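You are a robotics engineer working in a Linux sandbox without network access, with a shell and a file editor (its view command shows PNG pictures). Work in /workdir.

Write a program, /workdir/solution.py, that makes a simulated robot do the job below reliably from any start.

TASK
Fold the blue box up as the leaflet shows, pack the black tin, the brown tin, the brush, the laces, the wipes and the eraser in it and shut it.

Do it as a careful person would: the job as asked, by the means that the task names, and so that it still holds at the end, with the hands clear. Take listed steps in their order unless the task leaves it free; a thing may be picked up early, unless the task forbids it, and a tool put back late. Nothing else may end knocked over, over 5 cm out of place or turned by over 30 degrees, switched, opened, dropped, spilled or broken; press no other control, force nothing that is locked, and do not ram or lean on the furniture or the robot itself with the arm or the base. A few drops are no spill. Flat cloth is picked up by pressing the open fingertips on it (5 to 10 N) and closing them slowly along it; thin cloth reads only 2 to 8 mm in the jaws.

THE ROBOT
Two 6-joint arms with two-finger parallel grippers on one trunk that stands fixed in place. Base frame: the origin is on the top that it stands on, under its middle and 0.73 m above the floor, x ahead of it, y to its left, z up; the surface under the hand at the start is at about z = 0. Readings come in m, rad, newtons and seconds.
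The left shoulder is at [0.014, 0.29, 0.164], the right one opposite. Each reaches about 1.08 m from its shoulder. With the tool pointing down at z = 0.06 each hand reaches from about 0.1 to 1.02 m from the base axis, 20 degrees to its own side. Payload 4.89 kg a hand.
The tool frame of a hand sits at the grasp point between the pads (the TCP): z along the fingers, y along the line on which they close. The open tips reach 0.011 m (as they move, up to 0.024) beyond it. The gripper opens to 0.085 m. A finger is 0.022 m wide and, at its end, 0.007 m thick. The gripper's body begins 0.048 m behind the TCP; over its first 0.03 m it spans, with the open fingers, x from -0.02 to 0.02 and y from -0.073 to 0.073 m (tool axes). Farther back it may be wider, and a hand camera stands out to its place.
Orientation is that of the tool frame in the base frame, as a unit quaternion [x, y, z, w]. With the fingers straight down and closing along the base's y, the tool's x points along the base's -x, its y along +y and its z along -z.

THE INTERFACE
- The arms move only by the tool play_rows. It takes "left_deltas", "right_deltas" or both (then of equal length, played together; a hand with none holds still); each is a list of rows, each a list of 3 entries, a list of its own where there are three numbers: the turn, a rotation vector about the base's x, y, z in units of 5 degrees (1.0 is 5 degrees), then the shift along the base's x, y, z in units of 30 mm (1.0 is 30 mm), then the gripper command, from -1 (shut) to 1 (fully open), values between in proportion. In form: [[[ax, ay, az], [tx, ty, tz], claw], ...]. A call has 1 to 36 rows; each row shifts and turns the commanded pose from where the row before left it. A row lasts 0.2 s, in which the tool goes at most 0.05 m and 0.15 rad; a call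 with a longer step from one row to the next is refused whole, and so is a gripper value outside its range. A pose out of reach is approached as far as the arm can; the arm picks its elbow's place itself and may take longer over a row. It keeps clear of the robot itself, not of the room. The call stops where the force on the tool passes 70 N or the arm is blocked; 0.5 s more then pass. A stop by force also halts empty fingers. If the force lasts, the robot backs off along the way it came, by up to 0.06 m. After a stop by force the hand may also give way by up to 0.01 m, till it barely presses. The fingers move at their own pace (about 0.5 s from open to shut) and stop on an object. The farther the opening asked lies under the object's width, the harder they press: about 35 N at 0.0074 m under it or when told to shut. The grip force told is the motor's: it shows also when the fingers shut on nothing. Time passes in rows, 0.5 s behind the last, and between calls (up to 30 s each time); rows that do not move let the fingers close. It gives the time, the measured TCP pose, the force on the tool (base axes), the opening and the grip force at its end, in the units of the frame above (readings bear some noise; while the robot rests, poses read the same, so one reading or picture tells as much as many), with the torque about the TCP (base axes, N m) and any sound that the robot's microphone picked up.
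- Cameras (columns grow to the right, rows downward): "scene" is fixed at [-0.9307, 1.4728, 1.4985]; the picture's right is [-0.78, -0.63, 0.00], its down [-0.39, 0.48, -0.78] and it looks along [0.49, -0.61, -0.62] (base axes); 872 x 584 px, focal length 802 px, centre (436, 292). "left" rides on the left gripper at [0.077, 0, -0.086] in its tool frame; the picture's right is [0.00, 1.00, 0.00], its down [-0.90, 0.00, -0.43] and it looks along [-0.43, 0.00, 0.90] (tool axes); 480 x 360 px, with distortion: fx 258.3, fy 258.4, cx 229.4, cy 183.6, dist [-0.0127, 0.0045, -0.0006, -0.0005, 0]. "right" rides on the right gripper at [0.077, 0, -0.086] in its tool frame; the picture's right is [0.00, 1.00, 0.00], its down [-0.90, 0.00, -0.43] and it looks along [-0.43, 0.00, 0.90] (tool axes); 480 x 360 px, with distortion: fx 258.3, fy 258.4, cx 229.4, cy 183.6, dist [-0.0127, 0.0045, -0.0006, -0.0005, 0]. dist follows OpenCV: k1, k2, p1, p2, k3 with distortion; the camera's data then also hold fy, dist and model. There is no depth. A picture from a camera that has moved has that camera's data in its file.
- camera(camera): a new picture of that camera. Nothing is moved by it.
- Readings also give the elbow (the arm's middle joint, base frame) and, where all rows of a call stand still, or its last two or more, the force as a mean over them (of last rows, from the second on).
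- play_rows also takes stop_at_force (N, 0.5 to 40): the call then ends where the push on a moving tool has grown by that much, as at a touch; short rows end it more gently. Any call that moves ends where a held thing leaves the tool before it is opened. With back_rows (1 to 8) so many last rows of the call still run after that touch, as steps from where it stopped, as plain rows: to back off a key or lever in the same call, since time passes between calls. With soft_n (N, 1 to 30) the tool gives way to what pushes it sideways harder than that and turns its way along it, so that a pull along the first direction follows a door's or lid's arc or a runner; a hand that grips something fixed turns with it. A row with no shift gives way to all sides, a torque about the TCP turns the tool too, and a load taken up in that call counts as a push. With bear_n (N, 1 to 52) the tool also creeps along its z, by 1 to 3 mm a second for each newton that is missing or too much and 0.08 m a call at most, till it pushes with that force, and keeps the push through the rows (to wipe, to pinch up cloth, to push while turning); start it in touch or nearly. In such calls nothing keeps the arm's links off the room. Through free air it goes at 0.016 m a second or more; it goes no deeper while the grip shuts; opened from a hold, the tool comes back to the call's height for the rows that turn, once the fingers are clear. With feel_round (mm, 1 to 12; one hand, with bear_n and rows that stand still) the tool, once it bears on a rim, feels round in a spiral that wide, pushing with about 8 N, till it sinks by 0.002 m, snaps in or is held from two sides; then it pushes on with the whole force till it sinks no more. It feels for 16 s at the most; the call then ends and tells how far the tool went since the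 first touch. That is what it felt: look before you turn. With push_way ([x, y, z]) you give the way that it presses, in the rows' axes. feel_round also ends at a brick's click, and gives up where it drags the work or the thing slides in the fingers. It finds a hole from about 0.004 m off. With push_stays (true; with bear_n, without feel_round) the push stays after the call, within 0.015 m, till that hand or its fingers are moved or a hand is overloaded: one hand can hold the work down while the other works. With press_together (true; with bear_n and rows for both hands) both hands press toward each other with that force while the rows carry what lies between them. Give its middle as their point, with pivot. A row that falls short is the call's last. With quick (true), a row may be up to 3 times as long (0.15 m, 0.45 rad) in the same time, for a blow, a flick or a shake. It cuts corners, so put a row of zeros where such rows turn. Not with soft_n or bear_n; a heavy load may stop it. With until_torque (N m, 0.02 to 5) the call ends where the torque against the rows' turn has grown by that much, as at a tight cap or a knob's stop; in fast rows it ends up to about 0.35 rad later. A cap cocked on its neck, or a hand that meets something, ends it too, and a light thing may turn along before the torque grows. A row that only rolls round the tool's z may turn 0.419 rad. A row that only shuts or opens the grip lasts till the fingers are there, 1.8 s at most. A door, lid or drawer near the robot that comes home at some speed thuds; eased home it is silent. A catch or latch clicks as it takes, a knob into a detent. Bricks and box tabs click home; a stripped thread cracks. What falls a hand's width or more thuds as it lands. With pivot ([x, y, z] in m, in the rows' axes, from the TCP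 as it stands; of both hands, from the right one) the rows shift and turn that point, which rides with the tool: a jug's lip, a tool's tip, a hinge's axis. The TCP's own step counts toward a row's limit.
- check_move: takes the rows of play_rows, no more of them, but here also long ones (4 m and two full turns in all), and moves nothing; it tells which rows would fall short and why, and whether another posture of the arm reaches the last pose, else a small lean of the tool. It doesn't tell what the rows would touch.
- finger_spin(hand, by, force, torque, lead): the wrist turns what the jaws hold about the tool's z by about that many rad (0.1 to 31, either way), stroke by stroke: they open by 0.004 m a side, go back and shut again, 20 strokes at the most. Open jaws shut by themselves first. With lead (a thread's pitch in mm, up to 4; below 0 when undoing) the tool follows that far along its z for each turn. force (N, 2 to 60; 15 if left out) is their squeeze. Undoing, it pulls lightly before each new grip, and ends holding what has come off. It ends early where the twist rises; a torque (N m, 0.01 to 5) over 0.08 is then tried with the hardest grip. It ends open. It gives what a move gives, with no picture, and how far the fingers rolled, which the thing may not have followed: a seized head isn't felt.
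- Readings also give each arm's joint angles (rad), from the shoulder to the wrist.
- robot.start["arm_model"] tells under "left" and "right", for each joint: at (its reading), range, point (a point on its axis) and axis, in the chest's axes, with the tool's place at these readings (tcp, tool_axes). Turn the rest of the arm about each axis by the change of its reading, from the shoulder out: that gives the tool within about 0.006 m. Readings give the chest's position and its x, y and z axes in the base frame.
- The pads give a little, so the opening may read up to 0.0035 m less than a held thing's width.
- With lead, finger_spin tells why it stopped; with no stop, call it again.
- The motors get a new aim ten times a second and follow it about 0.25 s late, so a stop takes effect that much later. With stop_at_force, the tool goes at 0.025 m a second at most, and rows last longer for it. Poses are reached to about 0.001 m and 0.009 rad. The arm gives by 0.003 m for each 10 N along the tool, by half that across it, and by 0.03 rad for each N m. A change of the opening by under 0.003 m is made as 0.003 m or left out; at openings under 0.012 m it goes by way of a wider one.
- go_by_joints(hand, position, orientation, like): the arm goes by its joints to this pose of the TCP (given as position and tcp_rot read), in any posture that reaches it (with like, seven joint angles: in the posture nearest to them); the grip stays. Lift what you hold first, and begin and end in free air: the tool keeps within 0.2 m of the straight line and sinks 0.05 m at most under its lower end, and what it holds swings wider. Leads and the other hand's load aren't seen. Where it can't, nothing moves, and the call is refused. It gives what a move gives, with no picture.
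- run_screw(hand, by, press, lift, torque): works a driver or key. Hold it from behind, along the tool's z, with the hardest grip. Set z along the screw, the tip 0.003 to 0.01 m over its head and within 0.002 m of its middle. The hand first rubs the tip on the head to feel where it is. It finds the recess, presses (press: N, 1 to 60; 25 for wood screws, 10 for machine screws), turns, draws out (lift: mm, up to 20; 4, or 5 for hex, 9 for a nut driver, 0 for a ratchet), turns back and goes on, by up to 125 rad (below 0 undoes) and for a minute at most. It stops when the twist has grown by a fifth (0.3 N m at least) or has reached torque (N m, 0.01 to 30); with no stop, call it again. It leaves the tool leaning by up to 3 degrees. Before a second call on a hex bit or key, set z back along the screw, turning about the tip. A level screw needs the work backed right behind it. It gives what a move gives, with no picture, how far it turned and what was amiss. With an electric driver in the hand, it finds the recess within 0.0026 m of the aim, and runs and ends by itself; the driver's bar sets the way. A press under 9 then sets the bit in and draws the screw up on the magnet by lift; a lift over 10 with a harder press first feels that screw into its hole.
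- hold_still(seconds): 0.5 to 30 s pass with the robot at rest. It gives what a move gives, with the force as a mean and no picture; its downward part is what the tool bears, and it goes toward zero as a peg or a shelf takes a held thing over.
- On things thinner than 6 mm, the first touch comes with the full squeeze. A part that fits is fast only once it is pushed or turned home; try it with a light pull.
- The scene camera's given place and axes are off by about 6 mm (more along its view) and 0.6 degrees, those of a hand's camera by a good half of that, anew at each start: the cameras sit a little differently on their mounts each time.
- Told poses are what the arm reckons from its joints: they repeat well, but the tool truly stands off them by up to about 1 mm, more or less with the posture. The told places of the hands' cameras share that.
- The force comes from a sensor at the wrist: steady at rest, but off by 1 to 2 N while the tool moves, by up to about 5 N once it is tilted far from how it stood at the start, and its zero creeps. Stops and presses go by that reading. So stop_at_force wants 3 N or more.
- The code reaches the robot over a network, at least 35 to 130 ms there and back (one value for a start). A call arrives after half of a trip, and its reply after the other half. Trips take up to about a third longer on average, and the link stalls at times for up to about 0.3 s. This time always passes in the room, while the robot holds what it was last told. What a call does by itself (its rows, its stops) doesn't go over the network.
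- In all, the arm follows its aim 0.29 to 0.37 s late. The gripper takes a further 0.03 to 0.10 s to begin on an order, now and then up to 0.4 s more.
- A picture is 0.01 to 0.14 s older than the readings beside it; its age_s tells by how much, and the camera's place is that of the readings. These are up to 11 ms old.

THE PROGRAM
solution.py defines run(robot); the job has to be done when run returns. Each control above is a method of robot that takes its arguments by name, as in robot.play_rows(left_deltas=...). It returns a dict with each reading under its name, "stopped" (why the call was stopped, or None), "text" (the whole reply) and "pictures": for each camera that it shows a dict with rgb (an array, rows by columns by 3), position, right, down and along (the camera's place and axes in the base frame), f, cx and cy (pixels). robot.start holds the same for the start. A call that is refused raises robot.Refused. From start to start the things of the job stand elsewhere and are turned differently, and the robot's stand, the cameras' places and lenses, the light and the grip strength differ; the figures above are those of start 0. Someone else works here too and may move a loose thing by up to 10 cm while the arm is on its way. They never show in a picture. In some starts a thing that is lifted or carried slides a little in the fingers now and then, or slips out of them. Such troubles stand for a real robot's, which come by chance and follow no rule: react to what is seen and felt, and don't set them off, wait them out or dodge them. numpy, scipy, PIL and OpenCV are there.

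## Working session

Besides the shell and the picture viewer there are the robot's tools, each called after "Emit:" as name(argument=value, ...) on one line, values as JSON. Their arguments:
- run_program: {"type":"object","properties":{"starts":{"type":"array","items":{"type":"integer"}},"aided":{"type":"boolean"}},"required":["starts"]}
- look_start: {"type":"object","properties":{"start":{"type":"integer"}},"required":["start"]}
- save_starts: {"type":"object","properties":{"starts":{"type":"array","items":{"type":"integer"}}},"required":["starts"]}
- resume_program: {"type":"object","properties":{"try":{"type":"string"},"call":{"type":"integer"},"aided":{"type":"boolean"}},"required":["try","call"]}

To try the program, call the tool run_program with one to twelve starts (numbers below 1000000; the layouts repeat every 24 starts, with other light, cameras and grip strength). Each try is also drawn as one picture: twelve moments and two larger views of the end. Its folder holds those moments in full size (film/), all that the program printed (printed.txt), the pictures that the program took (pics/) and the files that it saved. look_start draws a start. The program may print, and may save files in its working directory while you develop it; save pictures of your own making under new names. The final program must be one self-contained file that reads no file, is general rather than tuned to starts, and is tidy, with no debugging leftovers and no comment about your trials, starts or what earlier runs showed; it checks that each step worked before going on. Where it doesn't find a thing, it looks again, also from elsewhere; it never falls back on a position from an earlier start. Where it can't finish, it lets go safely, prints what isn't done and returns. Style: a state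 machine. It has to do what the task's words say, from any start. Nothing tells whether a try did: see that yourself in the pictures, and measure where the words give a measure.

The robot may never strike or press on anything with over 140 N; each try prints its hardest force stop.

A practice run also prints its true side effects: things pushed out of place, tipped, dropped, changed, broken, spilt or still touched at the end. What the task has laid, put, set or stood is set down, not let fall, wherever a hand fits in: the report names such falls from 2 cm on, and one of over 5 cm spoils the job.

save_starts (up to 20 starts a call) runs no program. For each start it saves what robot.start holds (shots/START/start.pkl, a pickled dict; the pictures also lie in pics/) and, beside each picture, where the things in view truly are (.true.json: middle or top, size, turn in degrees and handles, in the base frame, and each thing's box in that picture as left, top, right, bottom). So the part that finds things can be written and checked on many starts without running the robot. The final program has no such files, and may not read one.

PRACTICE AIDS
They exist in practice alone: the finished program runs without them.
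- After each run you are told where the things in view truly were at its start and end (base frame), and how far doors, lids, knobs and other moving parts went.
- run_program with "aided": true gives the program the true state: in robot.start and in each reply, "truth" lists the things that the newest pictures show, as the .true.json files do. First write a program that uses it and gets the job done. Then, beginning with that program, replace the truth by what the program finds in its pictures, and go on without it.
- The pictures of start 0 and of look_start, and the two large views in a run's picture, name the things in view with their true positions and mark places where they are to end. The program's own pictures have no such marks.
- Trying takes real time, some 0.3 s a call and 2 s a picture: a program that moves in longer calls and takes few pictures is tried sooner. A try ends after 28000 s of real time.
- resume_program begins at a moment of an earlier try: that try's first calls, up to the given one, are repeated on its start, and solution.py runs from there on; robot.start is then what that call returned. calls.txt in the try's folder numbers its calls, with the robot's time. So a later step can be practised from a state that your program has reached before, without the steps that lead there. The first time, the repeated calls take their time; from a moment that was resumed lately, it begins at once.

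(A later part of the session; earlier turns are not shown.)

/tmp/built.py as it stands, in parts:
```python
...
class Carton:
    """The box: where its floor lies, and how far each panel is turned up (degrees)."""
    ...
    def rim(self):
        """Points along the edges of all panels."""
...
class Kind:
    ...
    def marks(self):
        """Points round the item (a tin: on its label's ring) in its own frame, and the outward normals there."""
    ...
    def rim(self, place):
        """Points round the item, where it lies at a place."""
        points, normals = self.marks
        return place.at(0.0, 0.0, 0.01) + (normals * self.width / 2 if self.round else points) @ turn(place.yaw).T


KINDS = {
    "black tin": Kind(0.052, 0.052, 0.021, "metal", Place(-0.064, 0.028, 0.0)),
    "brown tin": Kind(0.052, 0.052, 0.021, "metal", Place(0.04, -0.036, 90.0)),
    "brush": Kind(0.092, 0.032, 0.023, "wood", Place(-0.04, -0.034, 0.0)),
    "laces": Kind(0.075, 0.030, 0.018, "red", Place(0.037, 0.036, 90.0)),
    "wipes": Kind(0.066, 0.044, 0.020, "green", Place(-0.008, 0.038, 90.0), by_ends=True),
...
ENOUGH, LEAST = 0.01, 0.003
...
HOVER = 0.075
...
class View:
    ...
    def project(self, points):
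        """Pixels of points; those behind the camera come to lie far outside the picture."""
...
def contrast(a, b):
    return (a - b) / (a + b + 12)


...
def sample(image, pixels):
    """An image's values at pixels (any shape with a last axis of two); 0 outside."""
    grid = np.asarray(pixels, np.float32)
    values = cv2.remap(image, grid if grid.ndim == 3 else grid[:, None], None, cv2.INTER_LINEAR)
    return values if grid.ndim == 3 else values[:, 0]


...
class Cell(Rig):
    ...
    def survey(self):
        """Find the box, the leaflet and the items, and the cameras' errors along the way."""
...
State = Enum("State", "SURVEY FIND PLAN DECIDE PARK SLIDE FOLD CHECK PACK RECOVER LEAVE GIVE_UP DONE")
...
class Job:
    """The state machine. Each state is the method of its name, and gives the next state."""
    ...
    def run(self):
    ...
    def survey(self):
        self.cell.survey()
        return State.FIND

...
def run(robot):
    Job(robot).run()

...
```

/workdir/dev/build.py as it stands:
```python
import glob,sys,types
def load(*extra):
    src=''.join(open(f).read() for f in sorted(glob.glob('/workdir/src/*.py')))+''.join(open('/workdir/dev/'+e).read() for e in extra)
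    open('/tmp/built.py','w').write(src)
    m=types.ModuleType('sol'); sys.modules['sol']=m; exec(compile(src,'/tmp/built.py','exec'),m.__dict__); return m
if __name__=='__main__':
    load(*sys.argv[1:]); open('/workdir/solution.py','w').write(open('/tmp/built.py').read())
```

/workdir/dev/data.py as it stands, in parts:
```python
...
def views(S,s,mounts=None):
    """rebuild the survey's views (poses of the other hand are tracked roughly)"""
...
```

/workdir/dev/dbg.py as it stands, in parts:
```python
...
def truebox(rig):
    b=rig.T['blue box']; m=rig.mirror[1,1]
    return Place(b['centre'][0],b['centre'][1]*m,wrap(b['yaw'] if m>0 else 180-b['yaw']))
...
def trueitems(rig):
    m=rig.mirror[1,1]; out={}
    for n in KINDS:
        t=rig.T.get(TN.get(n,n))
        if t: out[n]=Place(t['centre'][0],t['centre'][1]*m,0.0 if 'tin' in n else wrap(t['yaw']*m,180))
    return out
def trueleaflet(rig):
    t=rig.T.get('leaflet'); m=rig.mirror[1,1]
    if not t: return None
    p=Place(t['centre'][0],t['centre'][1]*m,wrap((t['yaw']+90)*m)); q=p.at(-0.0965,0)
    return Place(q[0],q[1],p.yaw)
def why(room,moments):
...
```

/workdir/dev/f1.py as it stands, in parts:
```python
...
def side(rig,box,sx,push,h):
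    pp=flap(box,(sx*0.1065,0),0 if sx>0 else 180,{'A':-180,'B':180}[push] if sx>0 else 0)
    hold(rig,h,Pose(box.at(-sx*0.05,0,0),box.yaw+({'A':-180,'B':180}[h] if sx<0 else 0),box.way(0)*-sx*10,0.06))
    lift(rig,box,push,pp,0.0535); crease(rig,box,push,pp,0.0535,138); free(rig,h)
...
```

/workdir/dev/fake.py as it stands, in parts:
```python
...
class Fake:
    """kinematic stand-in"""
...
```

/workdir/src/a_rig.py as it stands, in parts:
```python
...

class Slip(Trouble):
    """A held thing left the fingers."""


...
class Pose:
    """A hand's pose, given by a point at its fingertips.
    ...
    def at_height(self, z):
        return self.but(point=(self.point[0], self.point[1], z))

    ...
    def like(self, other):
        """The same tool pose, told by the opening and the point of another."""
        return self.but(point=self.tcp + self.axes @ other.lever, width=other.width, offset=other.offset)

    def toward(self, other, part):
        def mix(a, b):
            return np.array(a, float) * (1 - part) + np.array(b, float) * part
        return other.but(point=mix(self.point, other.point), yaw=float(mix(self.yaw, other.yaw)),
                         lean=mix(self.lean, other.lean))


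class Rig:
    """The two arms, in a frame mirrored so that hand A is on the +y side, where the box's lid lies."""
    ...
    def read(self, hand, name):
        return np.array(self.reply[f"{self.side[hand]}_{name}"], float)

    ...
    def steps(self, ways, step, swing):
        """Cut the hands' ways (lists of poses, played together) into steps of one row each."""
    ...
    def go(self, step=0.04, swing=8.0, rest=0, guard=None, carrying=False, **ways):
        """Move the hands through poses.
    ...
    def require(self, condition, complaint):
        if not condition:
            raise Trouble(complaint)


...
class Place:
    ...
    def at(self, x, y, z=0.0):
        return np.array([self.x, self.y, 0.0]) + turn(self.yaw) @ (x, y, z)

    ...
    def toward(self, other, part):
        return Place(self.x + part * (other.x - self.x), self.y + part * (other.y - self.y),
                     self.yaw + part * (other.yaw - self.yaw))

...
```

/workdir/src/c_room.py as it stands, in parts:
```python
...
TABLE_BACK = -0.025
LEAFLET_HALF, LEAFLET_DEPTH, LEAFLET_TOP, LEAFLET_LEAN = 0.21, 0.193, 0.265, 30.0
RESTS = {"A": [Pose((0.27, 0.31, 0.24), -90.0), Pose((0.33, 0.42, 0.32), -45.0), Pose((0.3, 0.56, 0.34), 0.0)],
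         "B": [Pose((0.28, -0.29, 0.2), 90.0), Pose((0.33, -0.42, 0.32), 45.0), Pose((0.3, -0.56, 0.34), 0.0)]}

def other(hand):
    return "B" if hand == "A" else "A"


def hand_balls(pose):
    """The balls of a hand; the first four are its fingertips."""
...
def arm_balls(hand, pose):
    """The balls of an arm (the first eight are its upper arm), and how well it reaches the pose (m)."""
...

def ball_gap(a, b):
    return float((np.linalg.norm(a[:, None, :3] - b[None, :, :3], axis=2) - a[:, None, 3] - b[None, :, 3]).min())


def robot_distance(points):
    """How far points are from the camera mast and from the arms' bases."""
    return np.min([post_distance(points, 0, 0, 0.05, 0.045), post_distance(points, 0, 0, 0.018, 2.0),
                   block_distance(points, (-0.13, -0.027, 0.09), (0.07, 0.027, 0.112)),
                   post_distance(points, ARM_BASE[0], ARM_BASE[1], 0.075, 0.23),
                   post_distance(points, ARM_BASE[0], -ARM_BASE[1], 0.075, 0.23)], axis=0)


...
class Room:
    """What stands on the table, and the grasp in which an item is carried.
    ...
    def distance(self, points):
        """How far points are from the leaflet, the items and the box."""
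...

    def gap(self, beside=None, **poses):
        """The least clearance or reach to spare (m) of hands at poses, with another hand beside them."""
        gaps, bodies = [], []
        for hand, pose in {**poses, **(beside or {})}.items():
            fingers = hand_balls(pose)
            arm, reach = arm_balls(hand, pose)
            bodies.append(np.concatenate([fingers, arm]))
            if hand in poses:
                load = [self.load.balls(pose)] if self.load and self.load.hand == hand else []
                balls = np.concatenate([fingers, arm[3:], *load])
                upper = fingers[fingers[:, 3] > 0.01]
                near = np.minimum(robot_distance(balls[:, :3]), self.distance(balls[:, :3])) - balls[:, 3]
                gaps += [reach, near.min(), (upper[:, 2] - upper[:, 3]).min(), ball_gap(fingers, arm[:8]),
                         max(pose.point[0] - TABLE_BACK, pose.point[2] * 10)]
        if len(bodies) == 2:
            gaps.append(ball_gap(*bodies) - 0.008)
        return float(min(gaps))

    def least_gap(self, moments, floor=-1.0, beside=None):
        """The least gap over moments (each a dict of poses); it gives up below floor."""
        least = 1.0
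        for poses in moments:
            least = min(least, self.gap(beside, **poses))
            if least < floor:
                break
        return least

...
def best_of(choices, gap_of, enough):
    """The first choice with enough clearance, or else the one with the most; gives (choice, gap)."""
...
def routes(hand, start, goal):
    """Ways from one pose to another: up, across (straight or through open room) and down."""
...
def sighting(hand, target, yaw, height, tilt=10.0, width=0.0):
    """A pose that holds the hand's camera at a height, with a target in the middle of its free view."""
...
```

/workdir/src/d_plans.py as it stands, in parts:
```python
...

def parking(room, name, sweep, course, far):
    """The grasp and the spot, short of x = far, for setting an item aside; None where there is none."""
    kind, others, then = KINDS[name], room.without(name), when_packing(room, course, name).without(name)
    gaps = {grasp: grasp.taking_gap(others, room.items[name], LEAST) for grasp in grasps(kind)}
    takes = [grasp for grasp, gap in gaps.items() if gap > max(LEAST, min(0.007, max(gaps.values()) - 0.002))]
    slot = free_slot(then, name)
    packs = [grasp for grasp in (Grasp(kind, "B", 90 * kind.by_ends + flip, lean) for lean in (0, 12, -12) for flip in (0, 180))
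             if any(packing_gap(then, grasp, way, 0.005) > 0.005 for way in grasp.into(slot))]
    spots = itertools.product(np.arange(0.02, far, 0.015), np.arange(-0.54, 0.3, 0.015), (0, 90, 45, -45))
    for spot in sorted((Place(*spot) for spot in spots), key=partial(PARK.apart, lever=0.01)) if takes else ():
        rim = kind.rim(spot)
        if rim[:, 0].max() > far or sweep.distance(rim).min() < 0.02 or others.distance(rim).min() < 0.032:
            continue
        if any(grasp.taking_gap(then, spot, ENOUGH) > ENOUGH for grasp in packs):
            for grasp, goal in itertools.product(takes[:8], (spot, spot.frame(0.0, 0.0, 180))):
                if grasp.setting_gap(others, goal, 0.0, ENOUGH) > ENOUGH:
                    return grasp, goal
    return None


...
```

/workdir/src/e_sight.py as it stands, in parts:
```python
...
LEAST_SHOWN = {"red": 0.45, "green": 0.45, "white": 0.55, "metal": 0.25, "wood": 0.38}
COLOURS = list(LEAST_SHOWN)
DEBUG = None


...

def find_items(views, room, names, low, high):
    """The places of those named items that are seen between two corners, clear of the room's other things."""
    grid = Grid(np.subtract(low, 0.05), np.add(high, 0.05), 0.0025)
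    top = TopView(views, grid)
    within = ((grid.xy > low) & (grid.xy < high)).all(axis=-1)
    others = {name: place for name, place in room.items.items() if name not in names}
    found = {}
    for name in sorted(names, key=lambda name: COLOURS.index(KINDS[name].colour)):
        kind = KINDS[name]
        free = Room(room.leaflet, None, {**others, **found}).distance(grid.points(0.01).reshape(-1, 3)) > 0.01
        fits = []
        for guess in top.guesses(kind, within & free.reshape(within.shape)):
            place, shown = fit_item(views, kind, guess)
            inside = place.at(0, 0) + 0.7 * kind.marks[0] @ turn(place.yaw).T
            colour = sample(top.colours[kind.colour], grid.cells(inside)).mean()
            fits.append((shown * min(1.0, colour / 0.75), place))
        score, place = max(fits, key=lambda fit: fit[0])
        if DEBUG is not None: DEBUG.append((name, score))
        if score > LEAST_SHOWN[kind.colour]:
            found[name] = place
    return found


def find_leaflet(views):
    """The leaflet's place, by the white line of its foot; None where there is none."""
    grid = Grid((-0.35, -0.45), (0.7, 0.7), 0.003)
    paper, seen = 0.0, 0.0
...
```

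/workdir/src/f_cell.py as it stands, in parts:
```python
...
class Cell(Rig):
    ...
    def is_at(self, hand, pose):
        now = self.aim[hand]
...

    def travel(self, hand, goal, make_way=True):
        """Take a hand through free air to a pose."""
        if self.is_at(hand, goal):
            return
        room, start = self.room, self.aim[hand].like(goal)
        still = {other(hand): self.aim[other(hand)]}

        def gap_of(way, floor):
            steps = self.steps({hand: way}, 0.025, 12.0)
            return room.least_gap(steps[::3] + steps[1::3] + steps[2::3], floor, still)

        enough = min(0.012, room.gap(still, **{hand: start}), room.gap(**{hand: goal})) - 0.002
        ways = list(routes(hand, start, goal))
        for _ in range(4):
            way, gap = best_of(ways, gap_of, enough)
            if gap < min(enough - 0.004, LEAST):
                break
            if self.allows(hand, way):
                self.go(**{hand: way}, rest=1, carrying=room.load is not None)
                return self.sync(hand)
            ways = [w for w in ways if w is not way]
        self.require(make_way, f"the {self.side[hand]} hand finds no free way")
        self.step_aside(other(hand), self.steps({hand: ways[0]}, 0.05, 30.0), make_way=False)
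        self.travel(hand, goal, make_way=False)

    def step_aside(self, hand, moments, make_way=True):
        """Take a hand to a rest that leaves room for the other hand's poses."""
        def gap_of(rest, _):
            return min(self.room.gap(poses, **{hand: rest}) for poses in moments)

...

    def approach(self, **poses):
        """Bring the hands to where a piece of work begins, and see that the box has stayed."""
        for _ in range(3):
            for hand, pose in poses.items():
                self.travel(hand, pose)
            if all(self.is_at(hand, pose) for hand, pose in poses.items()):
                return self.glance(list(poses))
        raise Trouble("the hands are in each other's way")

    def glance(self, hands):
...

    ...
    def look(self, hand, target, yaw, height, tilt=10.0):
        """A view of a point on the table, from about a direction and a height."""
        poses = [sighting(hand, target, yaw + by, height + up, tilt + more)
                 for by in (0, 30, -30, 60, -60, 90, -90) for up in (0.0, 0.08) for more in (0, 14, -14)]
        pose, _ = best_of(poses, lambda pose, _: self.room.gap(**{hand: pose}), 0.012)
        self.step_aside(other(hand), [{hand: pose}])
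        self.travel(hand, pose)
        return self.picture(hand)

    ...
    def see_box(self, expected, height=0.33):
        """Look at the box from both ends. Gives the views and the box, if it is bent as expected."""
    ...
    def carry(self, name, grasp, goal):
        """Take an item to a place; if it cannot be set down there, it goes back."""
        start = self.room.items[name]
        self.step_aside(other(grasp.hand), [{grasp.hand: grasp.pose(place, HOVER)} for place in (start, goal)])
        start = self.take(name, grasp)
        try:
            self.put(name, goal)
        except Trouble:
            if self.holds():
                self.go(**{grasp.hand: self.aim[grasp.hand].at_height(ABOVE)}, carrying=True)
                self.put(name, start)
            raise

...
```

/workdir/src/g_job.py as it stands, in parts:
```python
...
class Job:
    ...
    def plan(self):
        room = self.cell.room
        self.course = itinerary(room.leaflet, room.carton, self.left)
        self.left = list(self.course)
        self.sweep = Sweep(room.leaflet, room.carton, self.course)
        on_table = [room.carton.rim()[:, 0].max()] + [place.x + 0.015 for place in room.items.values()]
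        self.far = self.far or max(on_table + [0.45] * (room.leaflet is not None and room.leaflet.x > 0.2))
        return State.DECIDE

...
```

Emit:
run_program(starts=[0], aided=true)

```text
start 0: the program crashed; ended at 45 s after 30 calls; force stops 0; side effects: none; picture: runs/055_start0/film.png
truly, at the start (base frame, m): blue box middle [0.109, 0.234, 0.002], turned -3.0 degrees; black tin middle [0.142, -0.034, 0.011], turned 91.0 degrees; brown tin middle [0.181, -0.202, 0.011], turned 78.0 degrees; brush middle [0.04, -0.164, 0.012], turned 104.0 degrees; laces middle [0.312, 0.073, 0.009], turned -51.0 degrees; wipes middle [0.165, -0.287, 0.01], turned 71.0 degrees; eraser middle [0.246, -0.071, 0.009], turned 2.0 degrees; leaflet middle [0.596, 0.155, 0.133], turned -93.0 degrees; finished boot middle [0.637, -0.36, 0.045], turned -82.0 degrees; blue box right front ear middle [0.237, 0.115, 0.002], turned to -0.0 degrees (shut 90.0, open 0.0)
truly, at the end (base frame, m): blue box middle [0.109, 0.234, 0.002], turned -3.0 degrees; black tin middle [0.142, -0.034, 0.011], turned 91.0 degrees; blue box inside top [0.109, 0.235, 0.003], turned -3.0 degrees; brown tin middle [0.181, -0.202, 0.011], turned 78.0 degrees; brush middle [0.04, -0.164, 0.012], turned 104.0 degrees; laces middle [0.312, 0.073, 0.009], turned -51.0 degrees; wipes middle [0.165, -0.287, 0.01], turned 71.0 degrees; eraser middle [0.246, -0.071, 0.009], turned 2.0 degrees; blue box right back ear middle [0.248, 0.34, 0.002], turned to 0.0 degrees (shut 90.0, open 0.0); blue box right side middle [0.242, 0.227, 0.002], turned to 0.0 degrees (shut 90.0, open 0.0); blue box right lid wing middle [0.243, 0.452, 0.002], turned to 0.0 degrees (shut 90.0, open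 0.0); blue box back wall middle [0.115, 0.347, 0.002], turned to -0.0 degrees (shut 90.0, open 0.0); blue box right front ear middle [0.237, 0.115, 0.002], turned to -0.0 degrees (shut 90.0, open 0.0); blue box inner wall middle [0.101, 0.061, 0.002], turned to -0.0 degrees (shut 90.0, open 0.0); blue box wall top middle [0.102, 0.091, 0.002], turned to -0.0 degrees (shut 90.0, open 0.0); blue box front wall middle [0.104, 0.121, 0.002], turned to -0.0 degrees (shut 90.0, open 0.0)
truly, parts that move: blue box right front ear turns from 90 (shut) to 0 (open) degrees: -0 at the start, -0 to -0 on the way, -0 at the end; blue box right side turns from 90 (shut) to 0 (open) degrees: 0 at the start, 0 to 0 on the way, 0 at the end; blue box right back ear turns from 90 (shut) to 0 (open) degrees: 0 at the start, 0 to 0 on the way, 0 at the end; blue box front wall turns from 90 (shut) to 0 (open) degrees: -0 at the start, -0 to -0 on the way, -0 at the end; blue box wall top turns from 90 (shut) to 0 (open) degrees: -0 at the start, -0 to -0 on the way, -0 at the end; blue box inner wall turns from 90 (shut) to 0 (open) degrees: -0 at the start, -0 to -0 on the way, -0 at the end; blue box left front ear turns from 90 (shut) to 0 (open) degrees: -0 at the start, -0 to -0 on the way, -0 at the end; blue box left side turns from 90 (shut) to 0 (open) degrees: 0 at the start, 0 to 0 on the way, 0 at the end
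[0 t0] survey 
    box err(1.1 -0.5 0.1) leaflet [ 0.502  0.165 -4.   ] {'laces': 1, 'wipes': 1, 'eraser': 1, 'black tin': 1, 'brown tin': 1, 'brush': 1}
[30 t45] find 
[30 t45] plan 
Traceback (most recent call last):
  File "solution.py", line 2038, in run
    try: JOB.run()
         ~~~~~~~^^
  File "solution.py", line 1819, in run
    state = getattr(self, state.name.lower())()
  File "solution.py", line 2019, in g
    r=f(self)
  File "solution.py", line 1842, in plan
    self.far = self.far or max(on_table + [0.45] * (room.leaflet is not None and room.leaflet.x > 0.2))
                                          ~~~~~~~^~~~~~~~~~~~~~~~~~~~~~~~~~~~~~~~~~~~~~~~~~~~~~~~~~~~~
TypeError: can't multiply sequence by non-int of type 'numpy.bool'
```

```bash
cd /workdir && cat > /tmp/t8.py <<'EOF'
import sys,time,pickle; sys.path.insert(0,'/workdir/dev')
import build,data,numpy as np,cv2
S=build.load('dbg.py'); M=pickle.load(open('dev/mounts.pkl','rb')); W={'black tin':[],'brown tin':[]}; crops=[]
for s in range(24):
    vs,r,_=data.views(S,s,M[s]); T=S.trueitems(r)
    for n in W:
        k=S.KINDS[n]; w=[]
        for v in vs:
            pts=np.concatenate([T[n].at(0,0,k.height)+f*k.marks[0] for f in (.3,.55,.75)]); px=v.project(pts)
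            if S.sample(v.clear,px).min()>.5:
                c=np.median(S.sample(v.rgb,px),axis=0); w.append(S.contrast(c[0],c[2]))
            if v.tag==n and s<12:
                u=np.int32(px.mean(0)); crops.append(cv2.getRectSubPix(np.uint8(v.rgb[...,::-1]),(100,100),tuple(map(float,u))))
        W[n].append((min(w),np.mean(w),max(w)))
for n in W: a=np.array(W[n]); print(n,a.min(0),a.mean(0),a.max(0))
while len(crops)%12: crops.append(crops[0]*0)
cv2.imwrite('/tmp/a.png',np.vstack([np.hstack(crops[i:i+12]) for i in range(0,len(crops),12)]))
EOF
python /tmp/t8.py
```

```text
black tin [-0.0701 -0.0044  0.0175] [-0.0054  0.0346  0.0745] [0.0497 0.0748 0.1218]
brown tin [-0.0382  0.1144  0.2803] [0.106  0.2478 0.3731] [0.2161 0.3227 0.4597]
```

View /tmp/a.png

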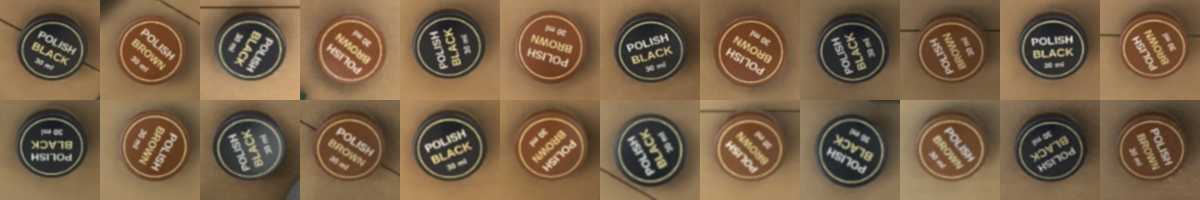

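```bash
cd /workdir && python - <<'EOF'
p='src/e_sight.py'; s=open(p).read()
s=s.replace('''        if score > LEAST_SHOWN[kind.colour]:
            found[name] = place
    return found
''','''        if score > LEAST_SHOWN[kind.colour]:
            found[name] = place
    if set(TINS) <= set(names):
        tins = sorted((found.pop(name) for name in TINS if name in found), key=partial(warmth, views))
        lone_brown = len(tins) == 1 and warmth(views, tins[0]) > 0.165
        found.update(zip(TINS[::-1] if lone_brown else TINS, tins))
    return found
''')
s=s.replace('''def find_items(views''','''def warmth(views, place):
    """How brown a tin's label is, in the view with the least glare."""
    kind, most = KINDS[TINS[0]], -1.0
    points = place.at(0.0, 0.0, kind.height) + np.concatenate([part * kind.marks[0] for part in (0.3, 0.55, 0.75)])
    for view in views:
        pixels = view.project(points)
        if sample(view.clear, pixels).min() > 0.5:
            red, _, blue = np.median(sample(view.rgb, pixels), axis=0)
            most = max(most, contrast(red, blue))
    return most


def find_items(views''')
s=s.replace("COLOURS = list(LEAST_SHOWN)\n","COLOURS = list(LEAST_SHOWN)\nTINS = (\"black tin\", \"brown tin\")\n")
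open(p,'w').write(s)
p='src/g_job.py'; s=open(p).read()
s=s.replace('''        on_table = [room.carton.rim()[:, 0].max()] + [place.x + 0.015 for place in room.items.values()]
        self.far = self.far or max(on_table + [0.45] * (room.leaflet is not None and room.leaflet.x > 0.2))
''','''        self.far = self.far or table_reach(room)
''')
open(p,'w').write(s)
p='src/d_plans.py'; s=open(p).read()
s=s.replace('''def parking(room''','''def table_reach(room):
    """How far ahead there is sure to be table, by the things that stand on it."""
    reaches = [room.carton.rim()[:, 0].max()] + [place.x + 0.015 for place in room.items.values()]
    return max(reaches + [0.45 if room.leaflet and room.leaflet.x > 0.2 else 0.0])


def parking(room''')
open(p,'w').write(s)
EOF
python dev/build.py dbg.py log.py
```

```text
(no output)
```

Emit:
run_program(starts=[0], aided=true)

```text
start 0: the program ran to its end; ended at 150 s after 80 calls; force stops 0; side effects: none; picture: runs/056_start0/film.png
truly, at the start (base frame, m): blue box middle [0.109, 0.234, 0.002], turned -3.0 degrees; black tin middle [0.142, -0.034, 0.011], turned 91.0 degrees; brown tin middle [0.181, -0.202, 0.011], turned 78.0 degrees; brush middle [0.04, -0.164, 0.012], turned 104.0 degrees; laces middle [0.312, 0.073, 0.009], turned -51.0 degrees; wipes middle [0.165, -0.287, 0.01], turned 71.0 degrees; eraser middle [0.246, -0.071, 0.009], turned 2.0 degrees; leaflet middle [0.596, 0.155, 0.133], turned -93.0 degrees; finished boot middle [0.637, -0.36, 0.045], turned -82.0 degrees; blue box right front ear middle [0.237, 0.115, 0.002], turned to -0.0 degrees (shut 90.0, open 0.0)
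truly, at the end (base frame, m): blue box middle [0.109, 0.234, 0.002], turned -3.0 degrees; black tin middle [0.364, -0.405, 0.011], turned 93.0 degrees; blue box inside top [0.109, 0.235, 0.003], turned -3.0 degrees; brown tin middle [0.391, -0.32, 0.011], turned 76.0 degrees; brush middle [0.04, -0.164, 0.012], turned 104.0 degrees; laces middle [0.312, 0.073, 0.009], turned -51.0 degrees; wipes middle [0.165, -0.287, 0.01], turned 71.0 degrees; eraser middle [0.246, -0.071, 0.009], turned 2.0 degrees; blue box right lid wing middle [0.243, 0.452, 0.002], turned to 0.0 degrees (shut 90.0, open 0.0); blue box right back ear middle [0.248, 0.34, 0.002], turned to 0.0 degrees (shut 90.0, open 0.0); blue box right side middle [0.242, 0.227, 0.002], turned to 0.0 degrees (shut 90.0, open 0.0); blue box lid middle [0.12, 0.455, 0.002], turned to 0.0 degrees (shut 90.0, open 0.0); finished boot middle [0.637, -0.36, 0.045], turned -82.0 degrees; blue box back wall middle [0.115, 0.347, 0.002], turned to -0.0 degrees (shut 90.0, open 0.0); blue box lid flap middle [0.126, 0.558, 0.002], turned to 0.0 degrees (shut 90.0, open 0.0)
truly, parts that move: blue box right front ear turns from 90 (shut) to 0 (open) degrees: -0 at the start, -0 to -0 on the way, -0 at the end; blue box right side turns from 90 (shut) to 0 (open) degrees: 0 at the start, 0 to 0 on the way, 0 at the end; blue box right back ear turns from 90 (shut) to 0 (open) degrees: 0 at the start, 0 to 0 on the way, 0 at the end; blue box front wall turns from 90 (shut) to 0 (open) degrees: -0 at the start, -0 to -0 on the way, -0 at the end; blue box wall top turns from 90 (shut) to 0 (open) degrees: -0 at the start, -0 to -0 on the way, -0 at the end; blue box inner wall turns from 90 (shut) to 0 (open) degrees: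 -0 at the start, -0 to -0 on the way, -0 at the end; blue box left front ear turns from 90 (shut) to 0 (open) degrees: -0 at the start, -0 to -0 on the way, -0 at the end; blue box left side turns from 90 (shut) to 0 (open) degrees: 0 at the start, 0 to 0 on the way, 0 at the end
[0 t0] survey 
    box err(1.1 -0.5 0.1) leaflet [ 0.502  0.159 -2.   ] {'laces': 1, 'wipes': 1, 'eraser': 1, 'brush': 1, 'black tin': 1, 'brown tin': 1}
[30 t45] find 
[30 t45] plan 
[30 t45] park far side
    see black tin score 0.92 off(-0.5 0.4 0.0) err(0.0 1.1 0.0)
    see black tin score 0.92 off(-0.2 0.6 0.0) err(0.8 0.6 0.0)
[43 t86] park far side
    see brown tin score 0.90 off(-0.2 1.0 0.0) err(1.0 0.8 0.0)
    call 52 play_rows stopped in row 10 (right hand): the held thing left the tool; the commanded pose is now the measured one None
park (brown tin): stopped in row 10 (right hand): the held thing left the tool; the commanded pose is now the measured one
[52 t100] recover brown tin
recover (brown tin): the right hand finds no free way
[61 t115] recover brown tin
recover (brown tin): the right hand finds no free way
[67 t126] recover brown tin
recover (brown tin): the right hand finds no free way
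[73 t138] recover brown tin
recover (brown tin): the right hand finds no free way
[79 t149] give_up brown tin
Not done: far side, near side, far back ear, far front ear, near back ear, near front ear, inner wall, front wall, tabs, far wing, near wing, flap, black tin, brown tin, brush, laces, wipes, eraser, lid
```

```bash
cd /workdir && sed -n '40,60p' runs/056_start0/calls.txt | cut -c1-260
```

```text
40 83.2 s play_rows
41 84.7 s play_rows
42 86.4 s play_rows
43 86.5 s camera
44 88.5 s check_move
45 91.4 s play_rows
46 91.5 s camera
47 92.6 s play_rows
48 94.7 s play_rows
49 96.2 s play_rows
50 97.6 s play_rows
51 97.6 s check_move
52 100.1 s play_rows
53 101.2 s hold_still
54 103.3 s play_rows
55 103.4 s check_move
56 106.7 s play_rows
57 106.7 s check_move
58 110.1 s play_rows
59 110.1 s camera
60 110.2 s check_move
```

```bash
cd /workdir && sed -n '60,68p' runs/056_start0/calls.txt | cut -c1-260; ls runs/056_start0 runs/056_start0/pics | head -40; cat > /tmp/t9.py <<'EOF'
import sys,time,pickle; sys.path.insert(0,'/workdir/dev')
import build,data,numpy as np,cv2
S=build.load('dbg.py')
r=data.R(data.survey(0)[1]); l=S.trueleaflet(r); c=S.Carton(S.truebox(r)); room=S.Room(l,c)
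box=c.place
for hand,t,yaw in(('A',box.at(0,.12),box.yaw-90),('B',box.at(0,-.03),box.yaw+90)):
    poses=[S.sighting(hand,t,yaw+by,.42+up,10+more) for by in (0,30,-30,60,-60,90,-90) for up in (0.,.08) for more in (0,14,-14)]
    p,g=S.best_of(poses,lambda p,_:room.gap(**{hand:p}),.012); print(hand,p,g,[ [id(q) for q in poses].index(id(p))])
    for rest in S.RESTS[S.other(hand)]: print('  rest',room.gap({hand:p},**{S.other(hand):rest}),S.why(room,[{hand:p,S.other(hand):rest}]))
EOF
python /tmp/t9.py
```

```text
60 110.2 s check_move
61 114.9 s play_rows
62 116.4 s hold_still
63 116.5 s check_move
64 121.2 s play_rows
65 121.3 s camera
66 121.4 s check_move
67 126.1 s play_rows
68 127.7 s hold_still
runs/056_start0:
calls.txt
film
film.png
pics
printed.txt
saved.pkl
solution.py

runs/056_start0/pics:
000_left.json
000_left.png
000_right.json
000_right.png
000_scene.json
000_scene.png
003_left.json
003_left.png
004_right.json
004_right.png
010_left.json
010_left.png
016_right.json
016_right.png
022_left.json
022_left.png
028_right.json
028_right.png
032_right.json
032_right.png
036_right.json
036_right.png
041_right.json
041_right.png
053_right.json
053_right.png
057_right.json
057_right.png
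073_left.json
073_left.png
A Pose(point=array([0.1089, 0.2314, 0.2883]), yaw=-93.0, lean=array([ -1.2561, -23.9671,   0.    ]), width=0.0, offset=(0.0, 0.0)) 0.07671640072311592 [1]
  rest 0.04915901829953928 (0.0492, 'B', 'reach', 0, 1)
  rest 0.076648542478844 (0.0766, 'B', 'robot22', 0, 1)
  rest 0.07661205032016746 (0.0766, 'B', 'robot22', 0, 1)
B Pose(point=array([0.11  , 0.2534, 0.2984]), yaw=86.99999999999999, lean=array([0.5234, 9.9863, 0.    ]), width=0.0, offset=(0.0, 0.0)) 0.05272026257483631 [0]
  rest -0.04632532471064217 (-0.0463, 'AB', '(21, 39)', 0, 1)
  rest -0.009291531025463307 (-0.0093, 'AB', '(1, 24)', 0, 1)
  rest -0.06478870336177815 (-0.0648, 'AB', '(17, 27)', 0, 1)
```

View /workdir/runs/056_start0/film.png

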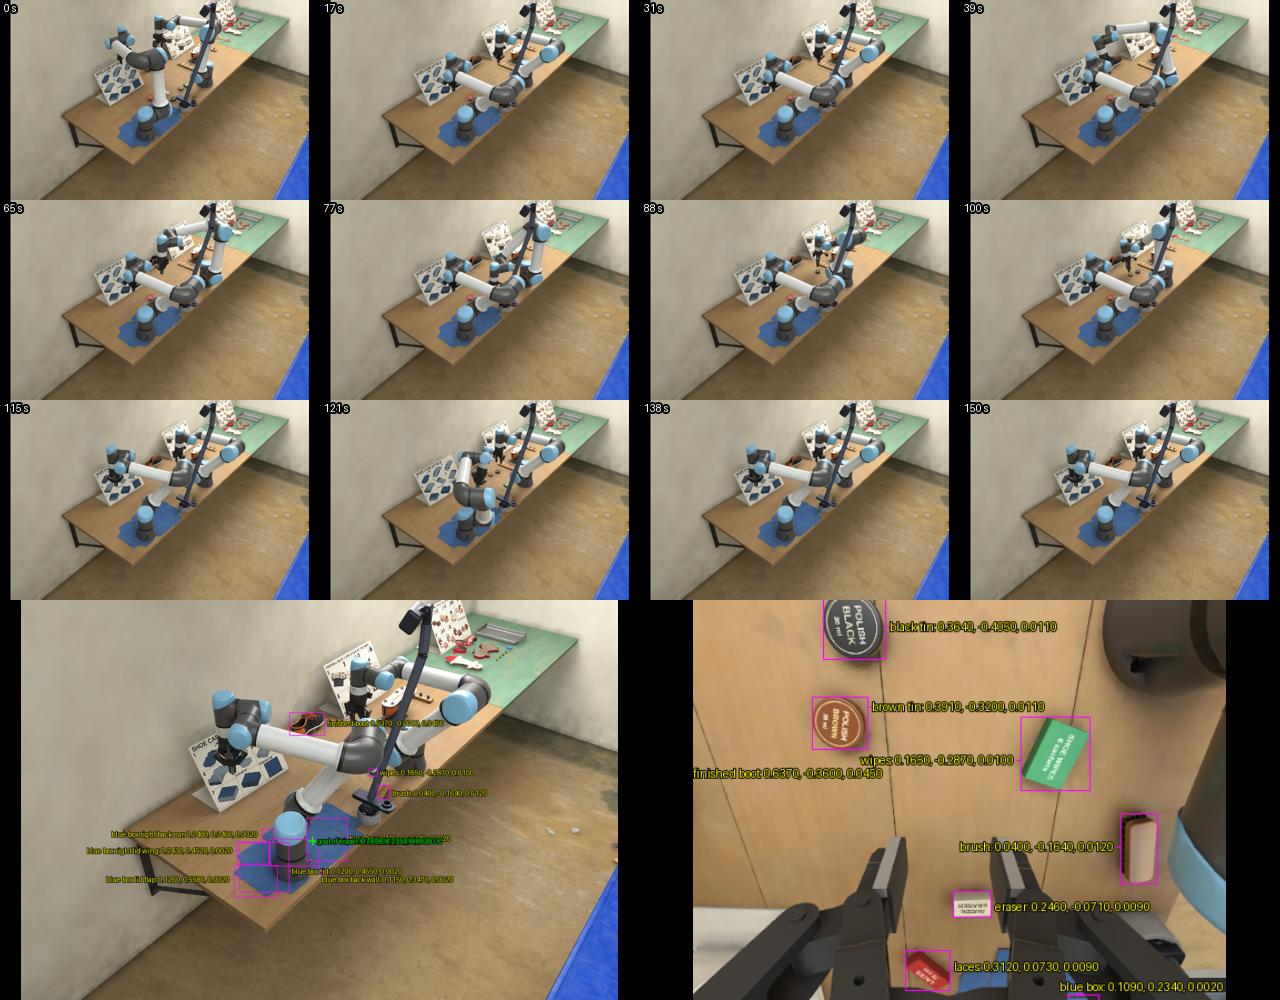

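```bash
cd /workdir && python - <<'EOF'
p='src/c_room.py'; s=open(p).read()
s=s.replace('''RESTS = {"A": [Pose((0.27, 0.31, 0.24), -90.0), Pose((0.33, 0.42, 0.32), -45.0), Pose((0.3, 0.56, 0.34), 0.0)],
         "B": [Pose((0.28, -0.29, 0.2), 90.0), Pose((0.33, -0.42, 0.32), 45.0), Pose((0.3, -0.56, 0.34), 0.0)]}''',
'''RESTS = {"A": [Pose((0.27, 0.31, 0.24), -90.0), Pose((0.36, 0.44, 0.33), -45.0)],
         "B": [Pose((0.28, -0.29, 0.2), 90.0), Pose((0.36, -0.44, 0.33), 45.0)]}''')
open(p,'w').write(s)
p='src/f_cell.py'; s=open(p).read()
s=s.replace('''        poses = [sighting(hand, target, yaw + by, height + up, tilt + more)
                 for by in (0, 30, -30, 60, -60, 90, -90) for up in (0.0, 0.08) for more in (0, 14, -14)]
        pose, _ = best_of(poses, lambda pose, _: self.room.gap(**{hand: pose}), 0.012)
''','''        away = {other(hand): RESTS[other(hand)][-1]}
        poses = [sighting(hand, (target[0] + x, target[1] + y), yaw + by, height + up, tilt + more)
                 for by in (0, 30, -30, 60, -60, 90, -90) for up in (0.0, 0.08)
                 for x, y in ((0, 0), (0.04, 0), (0, -0.05), (0, 0.05), (0.04, -0.1), (0.04, 0.1)) for more in (0, 14, -14)]
        pose, _ = best_of(poses, lambda pose, _: self.room.gap(away, **{hand: pose}), 0.02)
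''')
open(p,'w').write(s)
EOF
cat > dev/sim.py <<'EOF'
"""offline dry run of the whole job on a kinematic stand-in (vision replaced by expectation)"""
import sys,time; sys.path.insert(0,'/workdir/dev')
import build,data,fake,numpy as np
S=build.load('dbg.py')
def dry(s,verbose=False):
    r=data.R(data.survey(s)[1]); rob=fake.Fake(None); job=S.Job(rob); c=job.cell
    def measured(h): return c.aim[h] if getattr(c,'on',0) else S.Rig.measured(c,h)
    c.measured=measured; c.on=1
    c.picture=lambda *a,**k:None; c.glance=lambda *a:None
    req=c.require
    c.require=lambda cond,why: req(cond,why) if any(k in why for k in('free way','room')) else None
    def survey():
        c.go(**{h:c.aim[h].at_height(.38) for h in 'AB'}); c.go(A=S.sighting('A',(.22,.2),0,.52,22),B=S.sighting('B',(.22,-.2),0,.52,22))
        c.room=S.Room(carton=S.Carton(S.truebox(r)))
        for v in S.SURVEY: c.look(*v)
        c.room=S.Room(S.trueleaflet(r),c.room.carton,S.trueitems(r))
        if verbose: c.see_box(c.room.carton,.42)
    c.survey=survey
    S.fit_carton=lambda v,e,*a,**k:(e,1.0); S.judge=lambda v,e,*a,**k:(e,None)
    c.see_item=lambda h,n,p:p; c.holds=lambda:c.room.load is not None
    job.recover=lambda:S.State.DONE
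    t=time.time(); job.run(); print(s,'left',job.left[:1],'calls',rob.calls,'rows',rob.n,'%.0fs'%(time.time()-t),flush=True)
for s in eval(sys.argv[1]): dry(s,True)
EOF
(python dev/sim.py "range(0,12)" > /tmp/o1 2>&1 &) ; python dev/sim.py "range(12,24)" > /tmp/o2 2>&1; sleep 20; cat /tmp/o1 /tmp/o2
```

```text
pack (wipes): the left hand finds no free way
0 left ['wipes'] calls 340 rows 2940 31s
The box is folded, packed and shut.
1 left [] calls 356 rows 3084 16s
The box is folded, packed and shut.
2 left [] calls 408 rows 3524 27s
The box is folded, packed and shut.
3 left [] calls 395 rows 3400 29s
The box is folded, packed and shut.
4 left [] calls 394 rows 3399 22s
pack (wipes): the left hand finds no free way
5 left ['wipes'] calls 331 rows 2855 16s
pack (brush): the left hand finds no free way
6 left ['brush'] calls 323 rows 2780 24s
The box is folded, packed and shut.
7 left [] calls 386 rows 3327 30s
The box is folded, packed and shut.
8 left [] calls 404 rows 3420 27s
The box is folded, packed and shut.
9 left [] calls 385 rows 3261 24s
park (laces): the right hand finds no free way
12 left ['far side'] calls 45 rows 422 9s
The box is folded, packed and shut.
13 left [] calls 395 rows 3465 22s
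The box is folded, packed and shut.
14 left [] calls 388 rows 3378 26s
pack (brush): the left hand finds no free way
15 left ['brush'] calls 336 rows 2949 26s
The box is folded, packed and shut.
16 left [] calls 388 rows 3341 25s
fold (far side): the right hand finds no free way
17 left ['far side'] calls 37 rows 379 8s
pack (brush): the left hand finds no free way
18 left ['brush'] calls 291 rows 2480 14s
pack (laces): the left hand finds no free way
19 left ['laces'] calls 344 rows 3014 24s
The box is folded, packed and shut.
20 left [] calls 419 rows 3632 25s
pack (wipes): the left hand finds no free way
21 left ['wipes'] calls 324 rows 2839 18s
The box is folded, packed and shut.
22 left [] calls 376 rows 3211 25s
The box is folded, packed and shut.
23 left [] calls 388 rows 3378 26s
```

```bash
cd /workdir && python - <<'EOF'
p='dev/sim.py'; s=open(p).read()
s=s.replace("    c.survey=survey\n",'''    c.survey=survey
    tr=c.travel
    def travel(hand,goal,make_way=True):
        st=c.aim[hand].like(goal); o=c.aim[S.other(hand)]
        try: return tr(hand,goal,make_way)
        except S.Trouble:
            P=lambda p:'(%.3f %.3f %.3f y%.0f l%.0f w%.3f)'%(*p.point,p.yaw,np.linalg.norm(p.lean),p.width)
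            still={S.other(hand):o}; keep=c.aim; c.aim={hand:st,**still}
            res=[(c.room.least_gap(c.steps({hand:w},.025,12.),-1,still),w) for w in S.routes(hand,st,goal)]; g,w=max(res,key=lambda r:r[0])
            print('   ',hand,P(st),P(goal),'other',P(o),'load',bool(c.room.load),'ends %.4f %.4f best %.4f'%(c.room.gap(still,**{hand:st}),c.room.gap(**{hand:goal}),g),S.why(c.room,[{**m,**still} for m in c.steps({hand:w},.025,12.)]))
            c.aim=keep; raise
    c.travel=travel
''')
open(p,'w').write(s)
EOF
(python dev/sim.py "[0,6,10,11]" > /tmp/o1 2>&1 &) ; python dev/sim.py "[12,17,18,19,21]" > /tmp/o2 2>&1; sleep 25; cat /tmp/o1 /tmp/o2
```

```text
    A (0.270 0.310 0.252 y-90 l0 w0.082) (0.165 -0.287 0.088 y-199 l0 w0.082) other (0.360 -0.440 0.330 y45 l0 w0.035) load False ends 0.0438 0.0254 best -0.0568 (-0.0568, 'AB', '(19, 22)', 32, 33)
    A (0.270 0.310 0.252 y-90 l0 w0.082) (0.165 -0.287 0.088 y-199 l0 w0.082) other (0.280 -0.290 0.200 y90 l0 w0.035) load False ends 0.0438 0.0254 best -0.0915 (-0.0915, 'AB', '(41, 39)', 27, 33)
pack (wipes): the left hand finds no free way
0 left ['wipes'] calls 340 rows 2940 31s
    A (0.270 0.310 0.242 y-90 l0 w0.048) (0.152 -0.309 0.082 y-20 l24 w0.048) other (0.360 -0.440 0.330 y45 l0 w0.057) load False ends 0.0438 0.0229 best -0.0478 (-0.0478, 'AB', '(17, 23)', 33, 34)
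    A (0.270 0.310 0.242 y-90 l0 w0.048) (0.152 -0.309 0.082 y-20 l24 w0.048) other (0.280 -0.290 0.200 y90 l0 w0.057) load False ends 0.0438 0.0229 best -0.0917 (-0.0917, 'AB', '(40, 40)', 28, 34)
pack (brush): the left hand finds no free way
6 left ['brush'] calls 323 rows 2780 24s
The box is folded, packed and shut.
10 left [] calls 411 rows 3660 23s
The box is folded, packed and shut.
11 left [] calls 378 rows 3282 15s
    B (0.280 -0.290 0.200 y90 l0 w0.037) (0.360 -0.440 0.330 y45 l0 w0.037) other (0.096 -0.052 0.047 y-126 l26 w0.018) load True ends 0.0355 0.0767 best -0.0132 (-0.0132, 'AB', '(25, 41)', 12, 14)
    A (0.096 -0.052 0.047 y-126 l26 w0.018) (0.408 -0.467 0.047 y45 l26 w0.018) other (0.280 -0.290 0.200 y90 l0 w0.037) load True ends 0.0189 0.0181 best -0.0041 (-0.0041, 'AB', '(39, 9)', 66, 68)
park (laces): the right hand finds no free way
12 left ['far side'] calls 45 rows 422 12s
    B (0.365 -0.330 0.086 y-0 l0 w0.060) (0.120 0.171 0.100 y12 l10 w0.060) other (0.360 0.440 0.330 y-45 l0 w0.000) load False ends 0.0671 0.0139 best -0.0151 (-0.0151, 'AB', '(41, 26)', 23, 25)
    B (0.365 -0.330 0.086 y-0 l0 w0.060) (0.120 0.171 0.100 y12 l10 w0.060) other (0.270 0.310 0.240 y-90 l0 w0.000) load False ends 0.0671 0.0139 best -0.0158 (-0.0158, 'AB', '(16, 22)', 23, 25)
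fold (far side): the right hand finds no free way
17 left ['far side'] calls 37 rows 379 8s
    A (0.270 0.310 0.242 y-90 l0 w0.048) (0.068 -0.260 0.088 y-14 l0 w0.048) other (0.280 -0.290 0.200 y90 l0 w0.057) load False ends 0.0438 0.0175 best -0.0688 (-0.0688, 'AB', '(8, 22)', 39, 41)
    A (0.270 0.310 0.242 y-90 l0 w0.048) (0.068 -0.260 0.088 y-14 l0 w0.048) other (0.280 -0.290 0.200 y90 l0 w0.057) load False ends 0.0438 0.0175 best -0.0688 (-0.0688, 'AB', '(8, 22)', 39, 41)
pack (brush): the left hand finds no free way
18 left ['brush'] calls 291 rows 2480 15s
    A (0.270 0.310 0.242 y-90 l0 w0.046) (0.186 -0.321 0.083 y-62 l0 w0.046) other (0.360 -0.440 0.330 y45 l0 w0.037) load False ends 0.0438 0.0176 best -0.0436 (-0.0436, 'AB', '(9, 22)', 33, 34)
    A (0.270 0.310 0.242 y-90 l0 w0.046) (0.186 -0.321 0.083 y-62 l0 w0.046) other (0.280 -0.290 0.200 y90 l0 w0.037) load False ends 0.0438 0.0176 best -0.0894 (-0.0894, 'AB', '(40, 39)', 28, 34)
pack (laces): the left hand finds no free way
19 left ['laces'] calls 344 rows 3014 25s
    A (0.270 0.310 0.252 y-90 l0 w0.082) (-0.006 -0.265 0.088 y50 l0 w0.082) other (0.280 -0.290 0.200 y90 l0 w0.035) load False ends 0.0438 0.0282 best -0.0837 (-0.0837, 'AB', '(20, 24)', 33, 34)
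    A (0.270 0.310 0.252 y-90 l0 w0.082) (-0.006 -0.265 0.088 y50 l0 w0.082) other (0.360 -0.440 0.330 y45 l0 w0.035) load False ends 0.0438 0.0282 best -0.0948 (-0.0948, 'AB', '(40, 27)', 32, 37)
pack (wipes): the left hand finds no free way
21 left ['wipes'] calls 324 rows 2839 18s
```

```bash
cd /workdir && python - <<'EOF'
p='src/c_room.py'; s=open(p).read()
i=s.index('    def gap(self, beside=None'); j=s.index('    def least_gap(')
s=s[:i]+'''    def gap(self, beside=None, **poses):
        """The least clearance or reach to spare (m) of hands at poses.

        A hand that is not given stands at the pose beside, or else at its farthest rest.
        """
        gaps, bodies = [], []
        for hand in "AB":
            if hand not in poses:
                bodies.append(body_balls(hand, beside) if beside else FAR_BALLS[hand])
                continue
            pose = poses[hand]
            fingers = hand_balls(pose)
            arm, reach = arm_balls(hand, pose)
            load = [self.load.balls(pose)] if self.load and self.load.hand == hand else []
            balls, upper = np.concatenate([fingers, arm[3:], *load]), fingers[fingers[:, 3] > 0.01]
            near = np.minimum(robot_distance(balls[:, :3]), self.distance(balls[:, :3])) - balls[:, 3]
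            gaps += [reach, near.min(), (upper[:, 2] - upper[:, 3]).min(), ball_gap(fingers, arm[:8]),
                     max(pose.point[0] - TABLE_BACK, pose.point[2] * 10)]
            bodies.append(np.concatenate([fingers, arm]))
        return float(min(ball_gap(*bodies) - 0.008, *gaps))

'''+s[j:]
s=s.replace('''def ball_gap(a, b):''','''def body_balls(hand, pose):
    return np.concatenate([hand_balls(pose), arm_balls(hand, pose)[0]])


FAR_BALLS = {hand: body_balls(hand, rests[-1]) for hand, rests in RESTS.items()}


def ball_gap(a, b):''')
open(p,'w').write(s)
p='src/f_cell.py'; s=open(p).read()
s=s.replace("        still = {other(hand): self.aim[other(hand)]}\n","        still = self.aim[other(hand)]\n")
s=s.replace("room.gap(**{hand: goal})) - 0.002","max(room.gap(still, **{hand: goal}), LEAST)) - 0.002")
s=s.replace("return min(self.room.gap(poses, **{hand: rest}) for poses in moments)","return min(self.room.gap(poses[other(hand)], **{hand: rest}) for poses in moments)")
s=s.replace("        away = {other(hand): RESTS[other(hand)][-1]}\n","").replace("self.room.gap(away, **{hand: pose})","self.room.gap(**{hand: pose})")
s=s.replace('''        for _ in range(3):
            for hand, pose in poses.items():
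                self.travel(hand, pose)
            if all(self.is_at(hand, pose) for hand, pose in poses.items()):
                return self.glance(list(poses))
''','''        order = sorted(poses, key=lambda hand: -self.room.gap(self.aim[other(hand)], **{hand: poses[hand]}))
        for hands in (order, order[::-1], order):
            with suppress(NoWay):
                for hand in hands:
                    self.travel(hand, poses[hand])
            if all(self.is_at(hand, pose) for hand, pose in poses.items()):
                return self.glance(order)
''')
s=s.replace('''        self.require(make_way, f"the {self.side[hand]} hand finds no free way")
''','''        if not make_way:
            raise NoWay(f"the {self.side[hand]} hand finds no free way")
''')
s=s.replace('''        self.step_aside(other(grasp.hand), [{grasp.hand: grasp.pose(place, HOVER)} for place in (start, goal)])
''','''        way = [grasp.pose(start.toward(goal, part), HOVER) for part in np.linspace(0, 1, 5)]
        self.step_aside(other(grasp.hand), [{grasp.hand: pose} for pose in way])
''')
open(p,'w').write(s)
p='src/a_rig.py'; s=open(p).read()
s=s.replace('''class Slip(Trouble):''','''class NoWay(Trouble):
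    """A hand finds no free way to a pose."""


class Slip(Trouble):''')
open(p,'w').write(s)
p='dev/sim.py'; s=open(p).read()
s=s.replace("-1,still),w)","-1,o),w)").replace("c.room.gap(still,","c.room.gap(o,")
open(p,'w').write(s)
EOF
(python dev/sim.py "range(0,12)" > /tmp/o1 2>&1 &) ; python dev/sim.py "range(12,24)" > /tmp/o2 2>&1; sleep 30; cat /tmp/o1 /tmp/o2 | grep -v "^The box"
```

```text
0 left [] calls 387 rows 3255 33s
1 left [] calls 349 rows 2990 13s
2 left [] calls 401 rows 3431 25s
3 left [] calls 388 rows 3310 28s
4 left [] calls 387 rows 3304 22s
5 left [] calls 380 rows 3283 16s
park (brush): there is no way to set it aside
6 left ['far side'] calls 52 rows 447 14s
7 left [] calls 378 rows 3213 30s
8 left [] calls 397 rows 3326 26s
9 left [] calls 378 rows 3171 24s
10 left [] calls 404 rows 3565 26s
11 left [] calls 369 rows 3151 15s
12 left [] calls 379 rows 3304 19s
13 left [] calls 387 rows 3354 22s
14 left [] calls 380 rows 3264 22s
15 left [] calls 393 rows 3411 26s
16 left [] calls 381 rows 3247 24s
17 left [] calls 364 rows 3183 18s
18 left [] calls 358 rows 3057 14s
19 left [] calls 409 rows 3574 25s
20 left [] calls 412 rows 3537 25s
21 left [] calls 363 rows 3160 17s
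22 left [] calls 369 rows 3122 26s
23 left [] calls 380 rows 3262 26s
```

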